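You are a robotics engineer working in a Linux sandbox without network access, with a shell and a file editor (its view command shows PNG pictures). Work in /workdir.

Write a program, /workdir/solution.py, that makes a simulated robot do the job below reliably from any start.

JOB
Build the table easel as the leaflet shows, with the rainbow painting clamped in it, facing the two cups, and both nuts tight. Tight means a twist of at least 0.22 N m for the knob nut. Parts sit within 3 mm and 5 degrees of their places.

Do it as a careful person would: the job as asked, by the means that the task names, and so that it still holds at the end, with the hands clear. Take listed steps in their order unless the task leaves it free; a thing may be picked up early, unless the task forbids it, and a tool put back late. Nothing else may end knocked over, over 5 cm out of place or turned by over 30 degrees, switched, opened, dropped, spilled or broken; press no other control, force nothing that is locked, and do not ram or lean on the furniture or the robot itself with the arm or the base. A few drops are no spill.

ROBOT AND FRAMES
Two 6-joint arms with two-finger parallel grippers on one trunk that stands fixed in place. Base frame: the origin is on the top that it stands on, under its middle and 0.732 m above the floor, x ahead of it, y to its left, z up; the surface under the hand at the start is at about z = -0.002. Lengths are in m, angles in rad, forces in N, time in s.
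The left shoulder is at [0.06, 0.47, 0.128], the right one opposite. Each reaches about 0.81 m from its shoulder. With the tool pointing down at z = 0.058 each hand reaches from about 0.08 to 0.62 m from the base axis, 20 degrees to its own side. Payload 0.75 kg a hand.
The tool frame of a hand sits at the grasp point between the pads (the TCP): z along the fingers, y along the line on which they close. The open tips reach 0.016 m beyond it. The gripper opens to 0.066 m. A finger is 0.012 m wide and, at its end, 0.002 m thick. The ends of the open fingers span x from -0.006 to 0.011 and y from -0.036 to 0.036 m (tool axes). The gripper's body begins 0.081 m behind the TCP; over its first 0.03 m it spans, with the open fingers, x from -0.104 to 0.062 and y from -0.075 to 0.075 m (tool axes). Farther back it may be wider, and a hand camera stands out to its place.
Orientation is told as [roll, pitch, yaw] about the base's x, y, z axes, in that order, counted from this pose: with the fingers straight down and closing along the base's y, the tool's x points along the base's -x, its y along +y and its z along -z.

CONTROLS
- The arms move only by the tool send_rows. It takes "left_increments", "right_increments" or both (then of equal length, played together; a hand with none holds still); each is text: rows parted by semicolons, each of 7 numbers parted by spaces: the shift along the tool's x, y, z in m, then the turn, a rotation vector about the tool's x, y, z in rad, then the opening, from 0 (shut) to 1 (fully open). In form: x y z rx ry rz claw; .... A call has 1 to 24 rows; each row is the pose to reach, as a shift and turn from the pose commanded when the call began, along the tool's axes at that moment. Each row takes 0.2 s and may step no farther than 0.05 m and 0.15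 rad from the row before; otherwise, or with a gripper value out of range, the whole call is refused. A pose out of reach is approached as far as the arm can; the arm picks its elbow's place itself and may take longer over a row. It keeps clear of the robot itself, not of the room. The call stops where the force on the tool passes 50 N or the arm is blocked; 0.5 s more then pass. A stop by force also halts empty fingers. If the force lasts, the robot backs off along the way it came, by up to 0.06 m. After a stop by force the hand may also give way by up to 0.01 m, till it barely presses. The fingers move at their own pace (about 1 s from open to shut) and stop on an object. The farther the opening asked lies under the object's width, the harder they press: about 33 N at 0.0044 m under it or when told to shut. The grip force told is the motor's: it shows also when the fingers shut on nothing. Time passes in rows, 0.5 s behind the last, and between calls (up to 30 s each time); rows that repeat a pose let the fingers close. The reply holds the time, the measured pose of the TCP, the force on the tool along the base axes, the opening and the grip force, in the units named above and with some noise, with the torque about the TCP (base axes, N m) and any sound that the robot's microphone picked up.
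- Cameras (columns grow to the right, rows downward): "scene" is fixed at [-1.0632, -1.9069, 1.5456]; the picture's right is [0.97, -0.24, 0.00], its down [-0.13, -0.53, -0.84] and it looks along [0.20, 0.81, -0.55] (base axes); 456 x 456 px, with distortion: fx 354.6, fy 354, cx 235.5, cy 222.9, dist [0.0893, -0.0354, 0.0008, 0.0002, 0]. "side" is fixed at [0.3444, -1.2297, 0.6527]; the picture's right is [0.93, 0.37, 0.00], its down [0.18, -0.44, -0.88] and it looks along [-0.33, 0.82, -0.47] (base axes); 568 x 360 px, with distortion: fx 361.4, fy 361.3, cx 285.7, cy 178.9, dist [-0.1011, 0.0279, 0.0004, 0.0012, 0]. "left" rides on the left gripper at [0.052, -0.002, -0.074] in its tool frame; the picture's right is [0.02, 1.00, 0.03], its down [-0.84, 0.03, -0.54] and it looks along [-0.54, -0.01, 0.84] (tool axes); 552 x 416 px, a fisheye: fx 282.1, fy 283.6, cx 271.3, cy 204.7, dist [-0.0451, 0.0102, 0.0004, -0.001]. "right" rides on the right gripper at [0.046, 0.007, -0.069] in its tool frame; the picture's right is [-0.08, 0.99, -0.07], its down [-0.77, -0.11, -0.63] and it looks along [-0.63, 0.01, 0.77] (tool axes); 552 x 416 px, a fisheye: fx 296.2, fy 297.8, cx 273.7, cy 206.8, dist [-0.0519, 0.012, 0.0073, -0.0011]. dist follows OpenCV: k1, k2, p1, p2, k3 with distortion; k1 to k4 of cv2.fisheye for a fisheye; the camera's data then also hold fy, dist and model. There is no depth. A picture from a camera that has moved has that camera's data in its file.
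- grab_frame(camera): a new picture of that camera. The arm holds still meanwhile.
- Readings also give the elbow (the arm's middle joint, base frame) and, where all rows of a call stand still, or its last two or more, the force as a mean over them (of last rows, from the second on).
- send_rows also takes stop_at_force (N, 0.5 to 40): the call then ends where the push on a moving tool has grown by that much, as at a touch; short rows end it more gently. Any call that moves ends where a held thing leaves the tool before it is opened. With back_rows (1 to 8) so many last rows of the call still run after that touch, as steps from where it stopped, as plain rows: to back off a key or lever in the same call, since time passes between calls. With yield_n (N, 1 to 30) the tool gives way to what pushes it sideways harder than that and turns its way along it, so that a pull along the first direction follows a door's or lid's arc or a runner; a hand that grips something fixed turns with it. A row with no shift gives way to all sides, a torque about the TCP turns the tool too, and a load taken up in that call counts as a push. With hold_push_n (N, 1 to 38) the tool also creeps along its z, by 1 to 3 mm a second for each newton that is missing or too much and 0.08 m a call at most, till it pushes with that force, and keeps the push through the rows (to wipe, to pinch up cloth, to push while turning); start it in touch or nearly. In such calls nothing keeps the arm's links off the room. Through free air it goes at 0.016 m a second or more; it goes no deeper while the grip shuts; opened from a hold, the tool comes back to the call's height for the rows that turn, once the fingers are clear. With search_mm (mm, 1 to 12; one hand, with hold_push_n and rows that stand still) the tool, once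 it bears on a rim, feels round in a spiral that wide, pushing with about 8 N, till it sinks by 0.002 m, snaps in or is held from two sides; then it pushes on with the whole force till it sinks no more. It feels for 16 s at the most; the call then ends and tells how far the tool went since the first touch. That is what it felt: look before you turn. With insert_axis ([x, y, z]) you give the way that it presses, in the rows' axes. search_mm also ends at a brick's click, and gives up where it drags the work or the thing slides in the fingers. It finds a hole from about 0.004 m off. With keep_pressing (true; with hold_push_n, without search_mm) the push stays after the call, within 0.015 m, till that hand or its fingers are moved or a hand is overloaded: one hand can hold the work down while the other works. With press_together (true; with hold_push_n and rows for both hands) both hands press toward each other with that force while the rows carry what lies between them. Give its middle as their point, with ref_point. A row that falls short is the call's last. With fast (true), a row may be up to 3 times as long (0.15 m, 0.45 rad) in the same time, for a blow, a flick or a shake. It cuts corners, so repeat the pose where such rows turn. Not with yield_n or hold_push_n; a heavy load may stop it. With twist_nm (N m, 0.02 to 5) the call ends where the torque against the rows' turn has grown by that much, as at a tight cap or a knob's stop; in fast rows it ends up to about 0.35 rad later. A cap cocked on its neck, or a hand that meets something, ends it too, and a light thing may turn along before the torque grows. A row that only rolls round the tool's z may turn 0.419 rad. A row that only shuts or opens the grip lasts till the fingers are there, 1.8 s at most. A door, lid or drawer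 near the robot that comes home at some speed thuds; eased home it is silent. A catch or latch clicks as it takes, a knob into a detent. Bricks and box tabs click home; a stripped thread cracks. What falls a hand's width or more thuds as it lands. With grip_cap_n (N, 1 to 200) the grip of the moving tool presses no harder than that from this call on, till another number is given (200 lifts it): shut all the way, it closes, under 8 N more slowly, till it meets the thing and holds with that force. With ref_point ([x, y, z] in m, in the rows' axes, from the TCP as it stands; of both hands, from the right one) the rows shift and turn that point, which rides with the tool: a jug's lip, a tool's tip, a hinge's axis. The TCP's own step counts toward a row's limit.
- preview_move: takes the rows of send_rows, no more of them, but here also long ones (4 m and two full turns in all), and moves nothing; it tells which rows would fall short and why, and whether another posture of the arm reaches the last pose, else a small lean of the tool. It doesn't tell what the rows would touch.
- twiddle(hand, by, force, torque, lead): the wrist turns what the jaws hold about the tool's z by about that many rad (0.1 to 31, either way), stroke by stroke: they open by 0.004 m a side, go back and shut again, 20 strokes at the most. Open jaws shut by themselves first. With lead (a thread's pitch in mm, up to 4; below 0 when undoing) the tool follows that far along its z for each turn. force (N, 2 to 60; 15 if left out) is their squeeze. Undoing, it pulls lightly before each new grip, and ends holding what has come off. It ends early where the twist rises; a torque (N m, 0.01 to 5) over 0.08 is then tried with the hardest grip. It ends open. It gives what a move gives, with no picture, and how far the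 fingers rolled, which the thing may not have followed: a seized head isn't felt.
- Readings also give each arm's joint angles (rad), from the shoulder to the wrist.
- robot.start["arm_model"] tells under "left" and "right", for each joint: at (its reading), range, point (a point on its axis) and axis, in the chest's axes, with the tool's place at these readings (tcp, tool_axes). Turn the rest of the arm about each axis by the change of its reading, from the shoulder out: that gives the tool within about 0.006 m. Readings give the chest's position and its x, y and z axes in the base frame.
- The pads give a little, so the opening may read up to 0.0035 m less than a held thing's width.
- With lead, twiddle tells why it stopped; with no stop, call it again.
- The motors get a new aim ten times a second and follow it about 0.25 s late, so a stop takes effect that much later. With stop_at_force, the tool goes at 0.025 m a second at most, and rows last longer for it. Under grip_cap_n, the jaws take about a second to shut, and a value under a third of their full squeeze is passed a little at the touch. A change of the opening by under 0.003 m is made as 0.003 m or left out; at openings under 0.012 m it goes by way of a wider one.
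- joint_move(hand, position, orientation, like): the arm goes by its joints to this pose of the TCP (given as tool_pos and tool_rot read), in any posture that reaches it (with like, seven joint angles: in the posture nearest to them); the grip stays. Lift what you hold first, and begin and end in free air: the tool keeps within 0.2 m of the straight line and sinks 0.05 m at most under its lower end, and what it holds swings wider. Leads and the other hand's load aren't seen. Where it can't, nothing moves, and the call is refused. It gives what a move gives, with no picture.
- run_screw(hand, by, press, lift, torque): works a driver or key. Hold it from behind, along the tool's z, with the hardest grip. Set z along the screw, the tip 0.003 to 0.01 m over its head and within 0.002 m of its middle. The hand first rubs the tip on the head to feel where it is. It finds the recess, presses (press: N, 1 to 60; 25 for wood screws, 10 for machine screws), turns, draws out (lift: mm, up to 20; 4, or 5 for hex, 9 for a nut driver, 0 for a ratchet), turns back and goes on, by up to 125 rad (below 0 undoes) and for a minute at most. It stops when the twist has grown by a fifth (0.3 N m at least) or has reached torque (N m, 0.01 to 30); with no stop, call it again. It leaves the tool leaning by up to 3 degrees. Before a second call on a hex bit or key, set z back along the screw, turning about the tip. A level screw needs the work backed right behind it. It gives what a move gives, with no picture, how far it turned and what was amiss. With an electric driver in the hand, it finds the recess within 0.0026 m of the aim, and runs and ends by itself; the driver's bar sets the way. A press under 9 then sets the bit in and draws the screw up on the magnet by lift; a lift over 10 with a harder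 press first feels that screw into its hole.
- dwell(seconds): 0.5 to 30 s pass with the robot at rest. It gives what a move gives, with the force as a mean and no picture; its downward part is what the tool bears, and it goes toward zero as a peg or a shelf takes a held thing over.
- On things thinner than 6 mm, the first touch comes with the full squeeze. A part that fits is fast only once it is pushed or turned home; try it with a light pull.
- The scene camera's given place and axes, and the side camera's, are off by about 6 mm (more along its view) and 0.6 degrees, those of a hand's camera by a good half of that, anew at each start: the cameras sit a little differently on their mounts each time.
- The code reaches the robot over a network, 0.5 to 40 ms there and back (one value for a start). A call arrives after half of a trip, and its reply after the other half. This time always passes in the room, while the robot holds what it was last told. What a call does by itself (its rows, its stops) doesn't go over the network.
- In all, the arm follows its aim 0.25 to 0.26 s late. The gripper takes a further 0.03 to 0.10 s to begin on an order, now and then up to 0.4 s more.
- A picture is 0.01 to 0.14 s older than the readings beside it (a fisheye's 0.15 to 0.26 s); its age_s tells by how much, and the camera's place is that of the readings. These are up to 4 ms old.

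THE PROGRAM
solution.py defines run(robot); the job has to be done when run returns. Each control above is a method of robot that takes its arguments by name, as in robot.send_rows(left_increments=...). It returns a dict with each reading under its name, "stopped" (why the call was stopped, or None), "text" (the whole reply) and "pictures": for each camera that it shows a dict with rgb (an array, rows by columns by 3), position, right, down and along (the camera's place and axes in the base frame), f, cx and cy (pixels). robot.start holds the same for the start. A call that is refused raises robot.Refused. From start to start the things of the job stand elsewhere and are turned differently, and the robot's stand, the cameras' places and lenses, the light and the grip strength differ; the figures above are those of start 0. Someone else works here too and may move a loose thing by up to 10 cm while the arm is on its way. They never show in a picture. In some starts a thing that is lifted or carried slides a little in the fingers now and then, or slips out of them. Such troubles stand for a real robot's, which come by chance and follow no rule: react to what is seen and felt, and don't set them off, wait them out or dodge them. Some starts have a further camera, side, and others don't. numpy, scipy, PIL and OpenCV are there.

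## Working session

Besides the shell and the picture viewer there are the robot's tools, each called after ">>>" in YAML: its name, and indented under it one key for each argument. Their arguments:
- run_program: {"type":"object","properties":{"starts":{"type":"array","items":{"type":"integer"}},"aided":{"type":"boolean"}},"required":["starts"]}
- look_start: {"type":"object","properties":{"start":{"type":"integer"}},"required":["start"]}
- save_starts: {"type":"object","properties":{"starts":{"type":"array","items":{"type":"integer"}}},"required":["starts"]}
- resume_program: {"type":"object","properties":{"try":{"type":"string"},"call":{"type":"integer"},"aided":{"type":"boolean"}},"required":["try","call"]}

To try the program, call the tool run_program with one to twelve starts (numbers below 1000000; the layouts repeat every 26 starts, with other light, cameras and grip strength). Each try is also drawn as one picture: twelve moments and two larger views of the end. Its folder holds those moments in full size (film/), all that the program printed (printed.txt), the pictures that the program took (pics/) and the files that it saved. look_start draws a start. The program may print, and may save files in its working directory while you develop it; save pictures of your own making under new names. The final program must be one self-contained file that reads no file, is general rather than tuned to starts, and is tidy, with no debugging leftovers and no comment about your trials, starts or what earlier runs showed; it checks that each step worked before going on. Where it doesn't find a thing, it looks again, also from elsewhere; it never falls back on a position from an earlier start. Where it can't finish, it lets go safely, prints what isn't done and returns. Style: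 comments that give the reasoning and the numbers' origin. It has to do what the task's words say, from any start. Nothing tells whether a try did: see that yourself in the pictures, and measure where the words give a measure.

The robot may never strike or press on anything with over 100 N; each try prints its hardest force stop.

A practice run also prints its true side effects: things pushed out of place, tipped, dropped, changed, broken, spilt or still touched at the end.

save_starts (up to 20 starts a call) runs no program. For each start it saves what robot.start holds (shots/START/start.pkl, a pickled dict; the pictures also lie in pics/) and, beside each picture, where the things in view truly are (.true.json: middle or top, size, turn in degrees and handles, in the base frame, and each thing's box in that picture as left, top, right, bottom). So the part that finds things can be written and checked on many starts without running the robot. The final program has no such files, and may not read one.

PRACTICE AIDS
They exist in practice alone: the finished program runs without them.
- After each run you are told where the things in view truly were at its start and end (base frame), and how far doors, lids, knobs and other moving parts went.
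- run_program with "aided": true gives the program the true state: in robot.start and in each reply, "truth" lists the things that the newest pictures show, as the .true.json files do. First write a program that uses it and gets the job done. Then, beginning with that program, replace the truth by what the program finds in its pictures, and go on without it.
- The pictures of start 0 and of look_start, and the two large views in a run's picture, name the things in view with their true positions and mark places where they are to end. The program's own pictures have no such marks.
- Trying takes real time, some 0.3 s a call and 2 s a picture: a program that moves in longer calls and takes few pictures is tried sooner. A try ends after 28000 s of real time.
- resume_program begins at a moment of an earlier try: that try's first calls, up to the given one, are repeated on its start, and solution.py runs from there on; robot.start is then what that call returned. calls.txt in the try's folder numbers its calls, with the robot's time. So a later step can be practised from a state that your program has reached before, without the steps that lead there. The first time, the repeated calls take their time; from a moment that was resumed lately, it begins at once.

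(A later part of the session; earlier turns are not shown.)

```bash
        self.tangents = unit(np.einsum("nij,nj->ni", slope, self.along))
        self.normals = self.tangents[:, ::-1] * [-1, 1] * self.side[:, None]
        pull = np.einsum("ni,nij->nj", self.normals, slope)
        self.J = np.c_[pull, np.cross(points, pull), (pull * self.points).sum(1)]

    def worth(self, root):
        """Each point's share in fixing the pose, so that a rail's ends and holes count as much as its sides."""
        J = self.J @ root * np.where(self.faint, 0.4, 1)[:, None]
        share = np.sqrt(np.einsum("ni,ij,nj->n", J, np.linalg.inv(J.T @ J + 4 * np.eye(7)), J)) + 1e-9
        return share / share.sum()

    def search(self, reach):
        """Offset to the likeliest edge along each normal, and a weight from 0 to 1."""
        steps = np.arange(-reach - 2, reach + 2.01, 0.5)
        line = self.pixels[:, None] + self.normals[:, None] * steps[:, None]
        profile = np.mean([sample(self.picture.rgb, line + a * self.tangents[:, None]) for a in (-1, 0, 1)], 0)
        slope = 2 * np.linalg.norm(ndimage.gaussian_filter1d(profile, 1.3, axis=1, order=1), axis=2)
        fits = np.zeros(slope.shape)
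        for stuff in set(self.stuff):
            some = self.stuff == stuff
            fits[some] = sample(self.picture.likeness(stuff), line[some] + 2 * self.normals[some, None])
        contrast = slope * np.sqrt(150 / (profile.max(2) + 10))
        weight = contrast ** 2 / (contrast ** 2 + 14 ** 2) * (0.15 + 0.85 * fits)
        peak = (slope[:, 1:-1] > slope[:, 2:]) & (slope[:, 1:-1] >= slope[:, :-2])
        score = peak * (weight * contrast ** 0.3 * np.exp(-0.5 * (steps / reach) ** 2))[:, 1:-1]
        i, j = np.arange(len(score)), score.argmax(1) + 1
        before, at, after = slope[i, j - 1], slope[i, j], slope[i, j + 1]
        offset = steps[j] + 0.25 * (before - after) / np.minimum(before - 2 * at + after, -1e-6)
        # Blur acts on light, not on its coded value, so edges seem 0.2 pixels off toward their dark side.
        offset += 0.2 * np.sign((profile[i, j + 1] - profile[i, j - 1]).sum(1))
        return np.where(peak.any(1), offset, 0), weight[i, j] * peak.any(1)


class Fit:
    """The pose and size of a thing that explain a picture best, given how unsure both are.

    quality is the share of its outline that was found, from 0 to 1; count is the number of edge points.
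    """

    def __init__(self, picture, thing):
        self.picture, self.thing, belief = picture.locate(), thing, thing.belief
        arm, self.start, self.others = picture.arm, thing.body, belief.bodies(but=[thing])
        camera = arm.jacobian(picture.q) + belief.row((arm.bracket, twists(picture.pose)))
        self.A = np.vstack([twists(inv(thing.T)) @ (thing.jacobian() - camera), belief.row((thing.growth, [[1.0]]))])
        # Errors of the shapes and the lens are common to all points of a fit and don't average out.
        self.floor = np.pad(spread(0.12, 0.1, shift(*thing.shape.middle)), (0, 1)) + np.diag([0] * 6 + [0.002 ** 2])
        self.root = np.linalg.cholesky(self.A @ belief.cov @ self.A.T + self.floor)
        self.quality, self.x = 0.0, np.zeros(7)       # x: the change of pose, in standard deviations
        outline = Outline(picture, self.start, self.others)
        self.count = len(outline.points)
        if self.count >= 12:
            doubt = np.percentile(np.linalg.norm(outline.J @ self.root, axis=1), 85)
            if doubt > 1.2:
                self.sweep(outline, doubt)
            self.refine()

    def body(self):
        step = self.root @ self.x
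        return Body(self.start.shape, self.start.T @ small(step), self.start.size + step[6])

    def sweep(self, outline, doubt):
        """Random search: keep the best poses, scatter ever more closely about them."""
        random = np.random.default_rng(0)
        k = np.searchsorted(np.cumsum(outline.worth(self.root)), (np.arange(100) + 0.5) / 100)
        view = inv(self.picture.pose) @ self.start.T
        J = outline.J[k] @ self.root
        guesses = random.normal(size=(int(np.clip(150 * doubt, 300, 3000)), 7)) * 1.2
        guesses[0] = 0
        for blur in np.geomspace(np.clip(doubt / 2.5, 1.5, 8), 1.2, 3 if doubt < 4 else 6):
            steps = guesses @ self.root.T
            R = (view[:3, :3] @ rots(steps[:, 3:6])).transpose(0, 2, 1)
            points = outline.points[k] @ R * (self.start.size + steps[:, 6, None, None]) + apply(view, steps[:, None, :3])
            pixels = self.picture.lens(points)
            tangents = (self.picture.lens(points + 1e-4 * outline.along[k] @ R) - pixels) * outline.side[k, None]
            ways = np.round(np.arctan2(tangents[..., 0], -tangents[..., 1]) * 6 / math.pi).astype(int) % 12
            rows, columns = self.picture.cell(pixels)
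            far = np.zeros(ways.shape)
            for stuff in set(outline.stuff[k]):
                some = outline.stuff[k] == stuff
                far[:, some] = self.picture.edge_distance(stuff)[ways[:, some], rows[:, some], columns[:, some]] / 4
            found = np.where(self.picture.sight()[rows, columns] > 0, 1 / (1 + (far / blur) ** 2), 0.3)
            best = guesses[np.argsort(0.004 * (guesses ** 2).sum(1) - found.mean(1))[:20]]
            scatter = np.linalg.cholesky(np.linalg.inv(4 * np.eye(7) + J.T @ J / (len(k) * (0.45 * blur) ** 2)))
            guesses = np.vstack([best, np.repeat(best, 20, 0) + random.normal(size=(400, 7)) @ scatter.T])
        self.x = best[0]

    def refine(self):
        for reach in (4, 3, 2.5, 1.5):
            if reach in (4, 2.5):
                outline = Outline(self.picture, self.body(), self.others)
            outline.place(self.body())
            self.count = len(outline.points)
            if self.count < 12:
                return
            offset, seen = outline.search(reach)
            J = outline.J @ self.root
            target = offset + J @ self.x
            for _ in range(4):
                # Edges scatter by about 0.4 pixels, but neighbours err alike: count each as 0.8.
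                weight = seen * np.where(outline.faint, 0.3, 1) / (1 + (3 * (target - J @ self.x) / reach) ** 2) / 0.8 ** 2
                self.x = np.linalg.solve(J.T * weight @ J + np.eye(7), J.T * weight @ target)
        self.information, self.pull = outline.J.T * weight @ outline.J, outline.J.T * weight @ target
        found = ramp(seen, 0.1, 0.35) * ramp(abs(target - J @ self.x), 1.5, 0.7)
        worth = outline.worth(np.diag([0.01] * 3 + [0.1] * 3 + [0])) * np.where(outline.faint, 0.3 + 0.7 * found, 1)
        self.quality, self.outline = float(found @ worth / worth.sum()), outline

    def accept(self):
        damp = np.linalg.inv(np.eye(7) + self.information @ self.floor)
        self.thing.belief.learn(self.A, damp @ self.information, damp @ self.pull)


def learn_camera(arm, pictures):
    """Take the table's colour, and the camera's place against the fingers, from pictures with the hand open."""
    picture, belief = pictures[0].locate(), arm.belief
    grey = np.median([p.rgb.mean(2) for p in pictures], 0).astype(np.float32)
    share = np.linspace(0.12, 0.88, 14)[:, None, None]
    ends = np.concatenate([(FINGER_EDGES[:, ::sign] + picture.width / 2 * Y) * [1, sign, 1] for sign in (1, -1)])
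    points = (ends[:, 0] + share * (ends[:, 1] - ends[:, 0])).reshape(-1, 3)
    along = np.tile(unit(ends[:, 1] - ends[:, 0]), (len(share), 1))

    def pixels(x, ahead=0.0):
        return picture.lens(apply(inv(arm.mount @ small(x)), points + ahead * along))

    x = np.zeros(6)
    for reach in (36, 24, 14, 8, 4, 3):
        normals = unit(pixels(x, 1e-4) - pixels(x))[:, ::-1] * [-1, 1]
        steps = np.arange(-reach, reach + 0.01, 0.25)
        profile = sample(grey, pixels(x)[:, None] + normals[:, None] * steps[:, None])
        J = np.column_stack([((pixels(x + 1e-5 * e) - pixels(x)) * normals).sum(1) / 1e-5 for e in np.eye(6)])
        target = steps[ndimage.gaussian_filter1d(profile, 4, axis=1, order=1).argmax(1)] + J @ x
        for _ in range(5):
            weight = 1 / (1 + (6 * (target - J @ x) / reach) ** 2) / 2.0 ** 2
            x = np.linalg.solve(J.T * weight @ J + np.diag(arm.bracket.sigma ** -2), J.T * weight @ target)
    belief.learn(belief.row((arm.bracket, np.eye(6))), J.T * weight @ J, J.T * weight @ target)

    # The bare table is most of what is seen looking down.
    grid = np.mgrid[0:picture.limit[0]:6, 0:picture.limit[1]:6].reshape(2, -1).T
    below = [p.rgb[p.cell(grid)][(p.locate().rays(grid)[:, 2] < -0.7) & (p.sight()[p.cell(grid)] > 1)] for p in pictures]
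    logs = np.log(np.vstack(below) + 6)
    logs = logs[logs.min(1) > np.median(logs.min(1))]
    arm.tint = np.median(logs - logs.mean(1, keepdims=True), 0)


RIM = 1.03
LOOKS = {s: (lambda l, a, b: 1 + 0 * l) for s in range(10)}
EOF
cat > tools/dev.py <<'EOF'
import sys,glob,pickle,time;sys.path.insert(0,'/workdir/tools')
for _f in sorted(glob.glob('/workdir/src/*.py')): exec(compile(open(_f).read(),_f,'exec'))
from sheet import sheet
from truth import truth
np.set_printoptions(precision=2,suppress=True,linewidth=220)
SHAPES={'easel base':BASE,'upright':UPRIGHT,'foot rail':FOOT_RAIL,'ledge peg':PEG,'ledge':LEDGE,'rainbow painting':PAINTING,'clamp bar':CLAMP_BAR,'head rail':HEAD_RAIL,'knob nut':NUT,'steel cup':CUP}
def scale_of(T): return np.mean([t['size'][0]*1e3/n for t in T for k,n in(('easel base',200),('ledge',168),('head rail',160)) if t['name']==k]+[t['size'][2]*1e3/254 for t in T if t['name']=='upright'])
def overlay(p,belief,f=2,mask=True):
    p.locate();im=p.rgb.copy()
    if mask: im[p.sight()<1]=im[p.sight()<1]*.7+[0,0,70]
    im=cv2.resize(im.astype(np.uint8),None,fx=f,fy=f,interpolation=cv2.INTER_CUBIC)
    for t in belief.things:
        if t.known:
            o=Outline(p,t.body,belief.bodies(but=[t]))
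            for u,s in zip(o.pixels,o.faint): cv2.circle(im,tuple(int(round((a*f+(f-1)/2)*16)) for a in u),int(7*f),(0,0,255) if s else (0,255,0),-1,cv2.LINE_AA,4)
    return im
def load(s,run='007'):
    st=pickle.load(open(f'/workdir/shots/{s}/start.pkl','rb'));d=pickle.load(open(f'/workdir/runs/{run}_start{s}/log.pkl','rb'))
    B=Belief();arms={h:ArmModel(B,st,h) for h in d};P=[]
    for h,a in arms.items():
        for p in d[h]['pics']:
            a.q=p['q'];a.width=p['w'];P.append(Picture(p['c'],a,(np.zeros((0,3)),np.zeros(0))));P[-1].tag=p['tag'];P[-1].truth=p['truth']
    return B,arms,P
EOF
cat > tmp/t1.py <<'EOF'
exec(open('/workdir/tools/dev.py').read())
out=[]
for s in eval(sys.argv[1]):
    t0=time.time();B,arms,P=load(s)
    for a in arms.values(): learn_camera(a,[p for p in P if p.arm is a and p.width>.06])
    T=truth(s);S=scale_of(T);z0=T[0]['foot_top_z'][0];B.growth.value[0]=S-1;B.loosen(B.growth,[[1e-5]],0)
    for t in T:
        if t['name'] in SHAPES and t['tilt'] in(0,11) and t['name']!='rainbow painting':
            sh=SHAPES[t['name']];R=rot(t['yaw']*DEG*Z)@rot(-t['tilt']*DEG*X);th=Thing(B,t['name'],sh);th.put(pose(R,t['centre']-R@sh.middle*S-z0*Z),spread((3,3,.5),(.2,.2,.5)))
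    Q=[P[i] for i in(5,13,3,11,2,10,4,12,1,9)];c0=B.cov.copy()
    for it in range(2):
        B.cov=c0.copy();qs=[]
        for p in Q:
            for th in B.things:
                if norm(th.body.middle-p.locate().eye)>.55: continue
                f=Fit(p,th)
                if f.count>(60 if it==0 else 20):
                    qs.append(f.quality)
                    if f.quality>.6: f.accept()
    print(s,round(time.time()-t0),np.percentile(qs,[0,10,50,90]),B.stand.value[2]*1e3,z0*1e3)
    for a in arms.values(): print('   ',a.offset.value*1e3,a.sag.value*1e3,a.foot.value*1e3,a.bracket.value*1e3,a.tint)
    out.append(overlay(P[(5,13,6,10)[s%4]],B))
    D=[]
    for p in Q:
        p.locate();g=np.mgrid[0:551:2,0:415:2].reshape(2,-1).T;dep,st,nm,sk,wh=cast(B.bodies(),p.eye,p.rays(g.astype(float)))
        ok=(p.sight()[p.cell(g)]>1)&(dep<.5)&~sk;ok&=cv2.erode(((wh>=0)&~sk).reshape(276,208).astype(np.uint8),np.ones((3,3))).ravel()>0
        D.append(np.c_[st,np.array(p.tones())[:,g[:,1],g[:,0]].T,nm[:,2]][ok])
    np.save(f'/workdir/tmp/col{s}.npy',np.vstack(D))
sheet(out,3,f=.6,path=sys.argv[2])
EOF
export OMP_NUM_THREADS=1 OPENBLAS_NUM_THREADS=1; python3 tmp/t1.py "range(6)" tmp/a.png & python3 tmp/t1.py "range(6,12)" tmp/b.png; wait
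```

```text
0 3 [0.45 0.8  0.96 1.  ] 0.28129142840250165 -2.0
    [  8.59   2.47 -10.34 -28.93   6.54  19.58] [  0.   -10.54 -10.92   0.63   0.39   0.  ] [-0.23  1.29  0.23  0.31  0.88  0.  ] [-0.22  1.49  1.56  1.36  1.49 -2.37] [ 0.02  0.02 -0.04]
    [  6.94 -18.51   7.35 -18.9    1.26 -35.58] [ 0.   -0.74  9.96 -0.19  5.18  0.  ] [ 1.58  0.6  -0.21 -0.47  7.81  0.  ] [ 0.14 -0.32 -6.91 -0.9  -0.84  1.54] [ 0.02  0.06 -0.09]
1 3 [0.73 0.81 0.91 0.99] 2.7195524223904974 -1.0
    [ 24.13  -0.27   1.03 -53.66  12.87  -3.16] [ 0.   -2.77  8.58  0.5   9.24  0.  ] [ 1.64  0.53  0.38 -0.17  1.2   0.  ] [-0.79  2.42 -1.13 -0.14 -3.74 -2.14] [ 0.08  0.03 -0.1 ]
    [ 18.84   0.68   9.76 -43.38 -48.68  14.74] [ 0.   -2.45  8.31  0.67  4.54  0.  ] [-2.68 -0.43 -0.21 -1.54 -1.5   0.  ] [ 1.47  0.11  1.36 -0.84 -2.74 -0.95] [ 0.01  0.04 -0.05]
2 3 [0.2  0.74 0.93 0.97] 6.7699539577098236 -5.0
    [  7.93  -0.15   4.75 -21.1   -8.3   -9.03] [ 0.   -8.43 10.58  0.25 10.4   0.  ] [ 0.65  1.61  0.27  1.13 -2.06  0.  ] [-5.55  0.49 -2.5   0.38 -2.38 -0.1 ] [ 0.13  0.02 -0.15]
    [  8.25   2.46  -0.87 -25.35  14.97 -70.75] [ 0.    2.19  3.18 -0.63  1.44  0.  ] [ 1.77 -0.62  0.15 -3.41 -0.15  0.  ] [-1.66 -0.25  0.26 -0.27 -2.32  1.24] [ 0.1   0.02 -0.12]
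3 2 [0.35 0.69 0.93 0.99] 4.060329124392563 -8.0
    [  4.37   4.53 -20.61   0.94  11.36 -78.51] [  0.     9.62 -12.16   0.09   1.15   0.  ] [-0.43  0.03  0.33  1.19  1.54  0.  ] [-2.65  0.77 -2.23  0.79  1.88 -1.49] [ 0.09  0.01 -0.09]
    [  3.19   4.7   -8.88  -4.53 -28.34 -29.8 ] [ 0.    1.9  -6.37  0.01  1.7   0.  ] [-2.66  0.67 -0.08 -2.99 -3.73  0.  ] [ 1.79 -2.71 -1.41  0.68 -1.43 -1.09] [ 0.03  0.06 -0.09]
4 3 [0.63 0.83 0.94 1.  ] 8.843051222402098 -4.0
    [ 27.66  -7.55   0.17 -67.7   -6.25 -23.13] [ 0.   16.94 18.34  0.66 13.97  0.  ] [-1.59  1.4   0.74  3.14 -0.39  0.  ] [-2.28  2.14  2.38 -0.64 -0.37  0.18] [ 0.03  0.02 -0.04]
    [  22.37   -1.99    7.32  -70.29  -25.83 -102.19] [ 0.    0.75 11.83 -0.09 10.3   0.  ] [-1.39  1.9  -0.18 -4.33  3.73  0.  ] [-1.52  1.64 -8.38 -1.05  0.68  2.94] [ 0.05  0.04 -0.09]
5 3 [0.54 0.74 0.97 1.  ] 5.041570645435823 -6.0
    [ -4.11  -4.86  -2.61  19.19 -43.32  20.5 ] [0.   7.44 4.72 0.52 6.08 0.  ] [-3.03 -0.34 -0.07  4.34  3.72  0.  ] [-2.04  1.39  5.86 -1.25  3.07  4.68] [ 0.04  0.03 -0.08]
    [-10.53   2.32  -1.02  30.32 -43.08  85.37] [  0.   -15.81   1.99   0.71   9.69   0.  ] [-4.34 -0.05  0.38  1.08  1.21  0.  ] [ 2.71  2.91 -0.05 -1.47 -0.56  4.06] [ 0.06 -0.   -0.05]
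6 3 [0.35 0.6  0.96 0.98] 8.678401645634088 -7.0
    [-11.9   13.44  -1.59  48.63   8.56 -41.83] [ 0.   -2.73  0.12 -0.58  0.45  0.  ] [ 0.97 -0.48  0.25  5.81 -6.53  0.  ] [-3.03 -4.1   1.2   0.79  0.47  0.31] [ 0.05  0.03 -0.08]
    [ -4.33   5.87   0.33  13.48 -12.7   52.51] [  0.   -13.99   4.03   0.77   8.12   0.  ] [-1.68 -0.83  0.3   0.51  2.13  0.  ] [ 1.64 -1.59  1.79  1.19 -2.24  0.46] [ 0.02  0.04 -0.06]
7 3 [0.78 0.89 0.97 0.99] 5.7152260070755245 -4.0
    [ -8.29   0.82   0.98  33.85 -32.46 -15.82] [ 0.   -0.52  6.77  0.73  8.05  0.  ] [-2.49 -0.01  0.07  3.93  1.56  0.  ] [-2.89  0.83  2.73  0.76  0.41 -2.47] [ 0.08  0.04 -0.12]
    [ -4.45   7.71   1.75   0.09  -2.07 -63.25] [ 0.   -1.16  6.5  -0.52  2.68  0.  ] [ 0.2   0.95  0.28 -0.06 -4.73  0.  ] [ 3.26 -3.6  -1.23  0.3  -0.16  0.31] [ 0.05  0.01 -0.06]
8 3 [0.79 0.85 0.92 0.98] 4.8661315570476695 -3.0
    [-13.52  -0.02   0.69  61.37  -7.72 -29.59] [ 0.   13.56  0.97 -0.3  -1.84  0.  ] [-0.38 -1.45 -0.1   2.76 -1.62  0.  ] [-1.97 -2.26  1.62 -0.49  0.12  2.8 ] [ 0.05  0.02 -0.07]
    [ 10.22   9.07  -1.42 -28.04  -9.31 -14.84] [  0.   -14.3    4.78  -0.1    9.91   0.  ] [-0.54  0.6   0.4  -0.58  0.75  0.  ] [ 0.88 -1.02  0.51  1.36  1.05  3.83] [ 0.02  0.02 -0.04]
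9 3 [0.83 0.87 0.94 0.98] 6.568152262115848 -7.0
    [  6.61  -0.08  -4.28 -21.06 -19.58 -32.23] [ 0.   -6.1  -5.46  1.85  3.88  0.  ] [-1.63  0.25  0.02 -0.73  6.06  0.  ] [-2.13 -2.62 -0.95  2.78  0.84  1.84] [ 0.06  0.01 -0.07]
    [ -2.69   7.91   0.22   2.27 -16.81  36.16] [ 0.   -4.33  6.2   0.31 11.2   0.  ] [-1.06  0.4   0.39 -0.01 -2.13  0.  ] [-1.54  1.18 -3.27  2.29 -2.16 -0.44] [ 0.09  0.05 -0.14]
10 2 [0.71 0.84 0.95 1.  ] 6.168428305257146 -4.0
    [ 12.96   0.68  -6.61 -52.31 -21.94  -3.77] [ 0.    1.97 -0.42  1.13  4.98  0.  ] [-1.86  1.92  0.2   1.88  1.45  0.  ] [-0.6   2.39  3.27  0.77  1.35  0.7 ] [ 0.07  0.06 -0.14]
    [  4.     4.51  10.17 -37.37  25.53  30.59] [  0.   -14.74   4.99  -0.44   4.09   0.  ] [ 4.89  1.43  0.19 -3.97 -0.92  0.  ] [ 1.81  2.03  2.29  0.69 -2.32  0.05] [ 0.09 -0.02 -0.07]
11 3 [0.67 0.78 0.93 0.99] 9.74735633985738 -7.0
    [  0.23   7.55   9.2   -7.83 -35.03 -79.36] [ 0.   -7.19 13.49  0.21 13.44  0.  ] [-1.72  0.82  0.21  1.08 -5.22  0.  ] [-1.97  0.63  6.01  3.75 -4.34 -1.28] [ 0.03  0.07 -0.1 ]
    [-26.34  -2.6    5.47  56.07  15.2    4.91] [ 0.    4.43 14.09 -0.46  4.33  0.  ] [ 1.51 -1.31  0.4   0.5   0.2   0.  ] [-2.78 -0.85 -4.97 -1.73 -1.83  0.88] [ 0.1 -0.  -0.1]
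```

View /workdir/tmp/a.png

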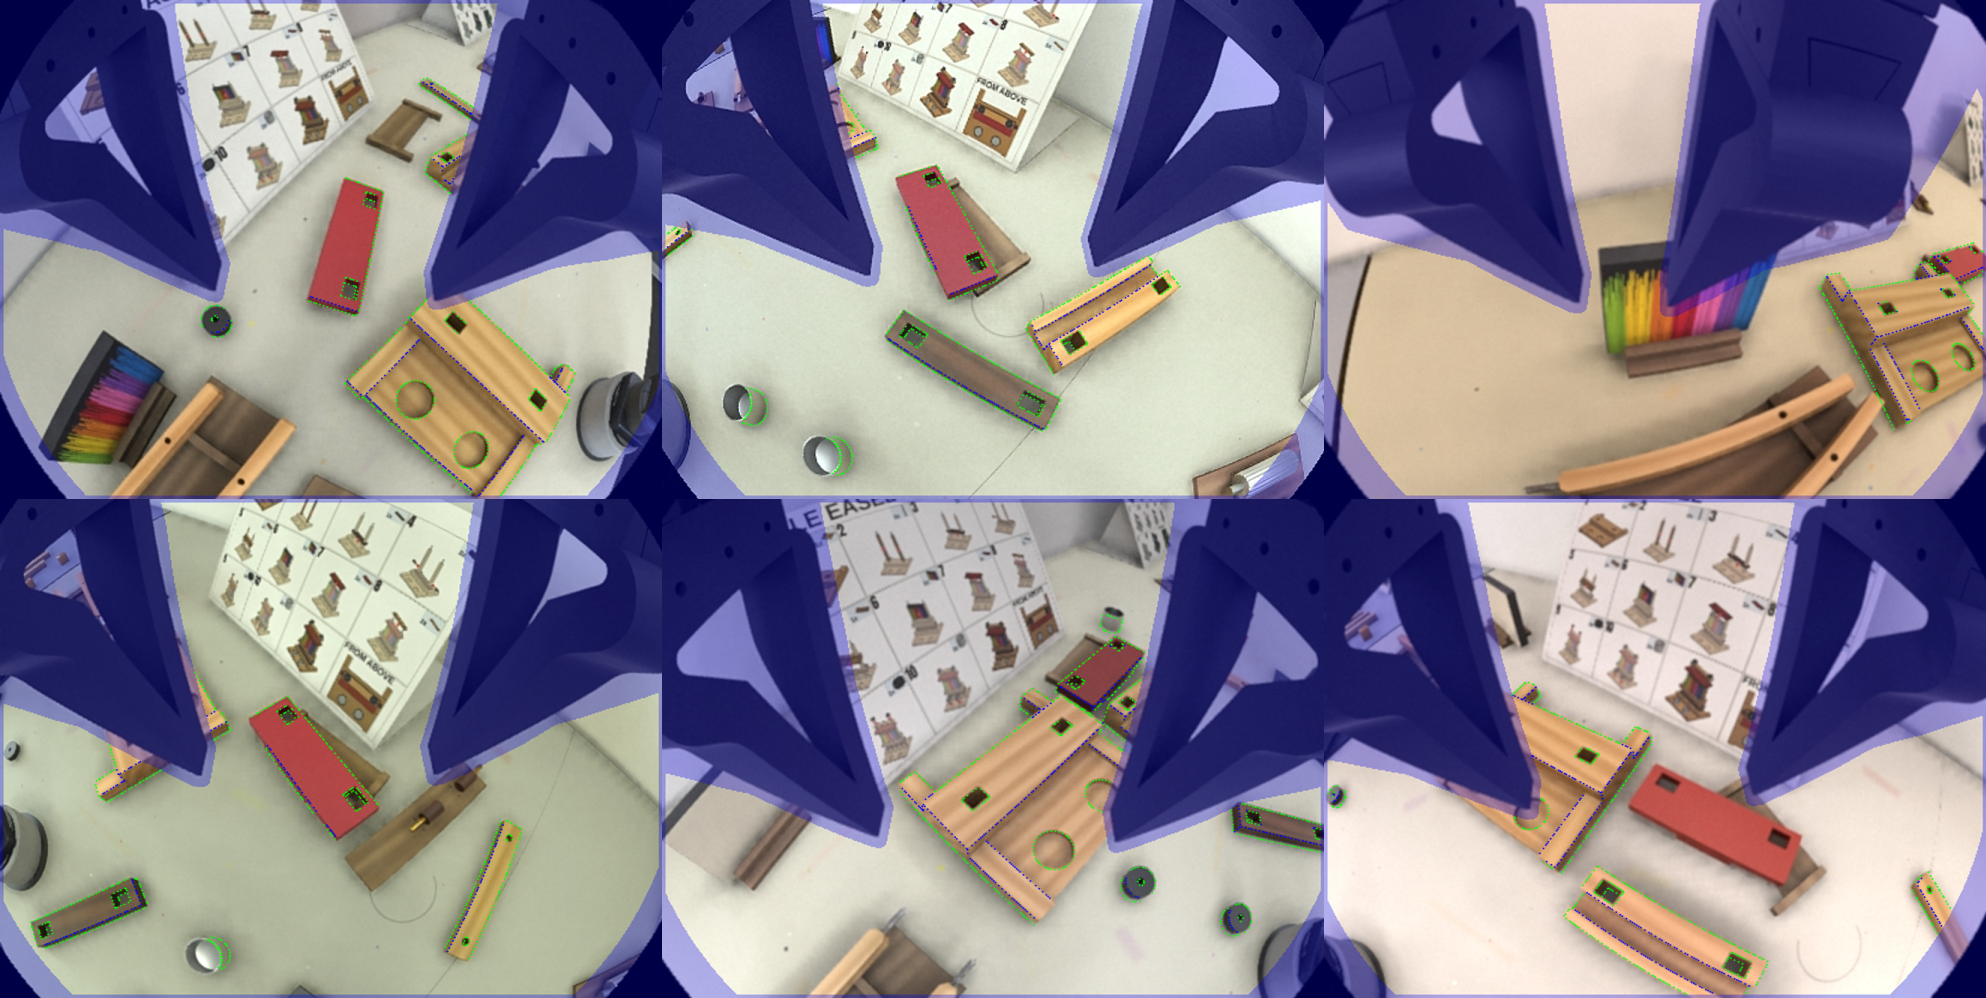

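```bash
cd /workdir && ls -la . src tools exp tmp | head -120 && wc -l src/*.py
```

```text
.:
total 68
drwxr-xr-x 11 agent agent  4096 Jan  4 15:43 .
drwxr-xr-x 22 root  root   4096 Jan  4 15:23 ..
drwxr-xr-x  2 agent agent  4096 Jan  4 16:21 __pycache__
drwxr-xr-x  2 agent agent  4096 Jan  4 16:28 exp
drwxr-xr-x  2 agent agent  4096 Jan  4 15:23 pics
drwxr-xr-x 24 agent agent  4096 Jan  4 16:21 runs
drwxr-xr-x 36 agent agent  4096 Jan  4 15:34 shots
-rw-r--r--  1 agent agent 19566 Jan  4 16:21 solution.py
drwxr-xr-x  2 agent agent  4096 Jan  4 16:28 src
drwxr-xr-x  3 agent agent  4096 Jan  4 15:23 start0
drwxr-xr-x  2 agent agent  4096 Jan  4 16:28 tmp
drwxr-xr-x  2 agent agent  4096 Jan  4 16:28 tools

exp:
total 52
drwxr-xr-x  2 agent agent 4096 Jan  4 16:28 .
drwxr-xr-x 11 agent agent 4096 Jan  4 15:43 ..
-rw-r--r--  1 agent agent 5744 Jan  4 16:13 cal4.py
-rw-r--r--  1 agent agent 2871 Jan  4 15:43 common.py
-rw-r--r--  1 agent agent 1775 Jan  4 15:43 e1.py
-rw-r--r--  1 agent agent  655 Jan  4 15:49 e2.py
-rw-r--r--  1 agent agent 1190 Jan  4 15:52 e3.py
-rw-r--r--  1 agent agent  951 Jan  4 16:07 e4.py
-rw-r--r--  1 agent agent  631 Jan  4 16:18 e5.py
-rw-r--r--  1 agent agent 1196 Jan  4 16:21 e6.py
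-rw-r--r--  1 agent agent 3769 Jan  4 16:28 old_kin.py
-rw-r--r--  1 agent agent 3651 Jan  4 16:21 phys.py

src:
total 56
drwxr-xr-x  2 agent agent  4096 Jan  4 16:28 .
drwxr-xr-x 11 agent agent  4096 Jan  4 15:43 ..
-rw-r--r--  1 agent agent  2823 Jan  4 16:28 a_geom.py
-rw-r--r--  1 agent agent  3992 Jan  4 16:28 b_kin.py
-rw-r--r--  1 agent agent  6427 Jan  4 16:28 c_solids.py
-rw-r--r--  1 agent agent  3722 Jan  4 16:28 d_parts.py
-rw-r--r--  1 agent agent  8116 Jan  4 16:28 e_belief.py
-rw-r--r--  1 agent agent 17011 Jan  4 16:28 f_vision.py

tmp:
total 157444
drwxr-xr-x  2 agent agent      4096 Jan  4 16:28 .
drwxr-xr-x 11 agent agent      4096 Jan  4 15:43 ..
-rw-r--r--  1 agent agent 145297860 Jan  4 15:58 P4b.pkl
-rw-r--r--  1 agent agent   2683156 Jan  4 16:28 a.png
-rw-r--r--  1 agent agent   2667607 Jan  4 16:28 b.png
-rw-r--r--  1 agent agent       693 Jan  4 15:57 c1.py
-rw-r--r--  1 agent agent      1719 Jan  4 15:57 c2.py
-rw-r--r--  1 agent agent      9740 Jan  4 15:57 cal.py
-rw-r--r--  1 agent agent      3905 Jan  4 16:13 cal4.pkl
-rw-r--r--  1 agent agent       465 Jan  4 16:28 cam.py
-rw-r--r--  1 agent agent    834808 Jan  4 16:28 col0.npy
-rw-r--r--  1 agent agent    720088 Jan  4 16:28 col1.npy
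-rw-r--r--  1 agent agent    687088 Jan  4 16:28 col10.npy
-rw-r--r--  1 agent agent    892328 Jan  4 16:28 col11.npy
-rw-r--r--  1 agent agent    839128 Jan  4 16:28 col2.npy
-rw-r--r--  1 agent agent    872688 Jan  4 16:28 col3.npy
-rw-r--r--  1 agent agent   1072328 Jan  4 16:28 col4.npy
-rw-r--r--  1 agent agent    773528 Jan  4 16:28 col5.npy
-rw-r--r--  1 agent agent    879008 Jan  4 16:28 col6.npy
-rw-r--r--  1 agent agent    696608 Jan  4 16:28 col7.npy
-rw-r--r--  1 agent agent    801008 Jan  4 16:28 col8.npy
-rw-r--r--  1 agent agent    809568 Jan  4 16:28 col9.npy
-rw-r--r--  1 agent agent      1459 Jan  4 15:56 fing.pkl
-rw-r--r--  1 agent agent      3267 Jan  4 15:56 fing.py
-rw-r--r--  1 agent agent      1691 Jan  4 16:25 g1.py
-rw-r--r--  1 agent agent    338308 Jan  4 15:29 lay1.png
-rw-r--r--  1 agent agent    248988 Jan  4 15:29 lay2.png
-rw-r--r--  1 agent agent       905 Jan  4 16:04 r1.py
-rw-r--r--  1 agent agent      2595 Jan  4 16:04 r2.py
-rw-r--r--  1 agent agent      1085 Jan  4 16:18 r3.py
-rw-r--r--  1 agent agent       624 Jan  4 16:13 r4.py
-rw-r--r--  1 agent agent      1712 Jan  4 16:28 t1.py
-rw-r--r--  1 agent agent       432 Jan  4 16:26 v1.py

tools:
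total 28
drwxr-xr-x  2 agent agent 4096 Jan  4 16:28 .
drwxr-xr-x 11 agent agent 4096 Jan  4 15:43 ..
-rw-r--r--  1 agent agent 1583 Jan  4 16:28 dev.py
-rwxr-xr-x  1 agent agent  193 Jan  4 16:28 mk.sh
-rw-r--r--  1 agent agent  587 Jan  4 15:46 sheet.py
-rw-r--r--  1 agent agent 1638 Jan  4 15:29 truth.py
-rw-r--r--  1 agent agent  397 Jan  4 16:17 view.py
  123 src/a_geom.py
   79 src/b_kin.py
  139 src/c_solids.py
   56 src/d_parts.py
  194 src/e_belief.py
  304 src/f_vision.py
  895 total
```

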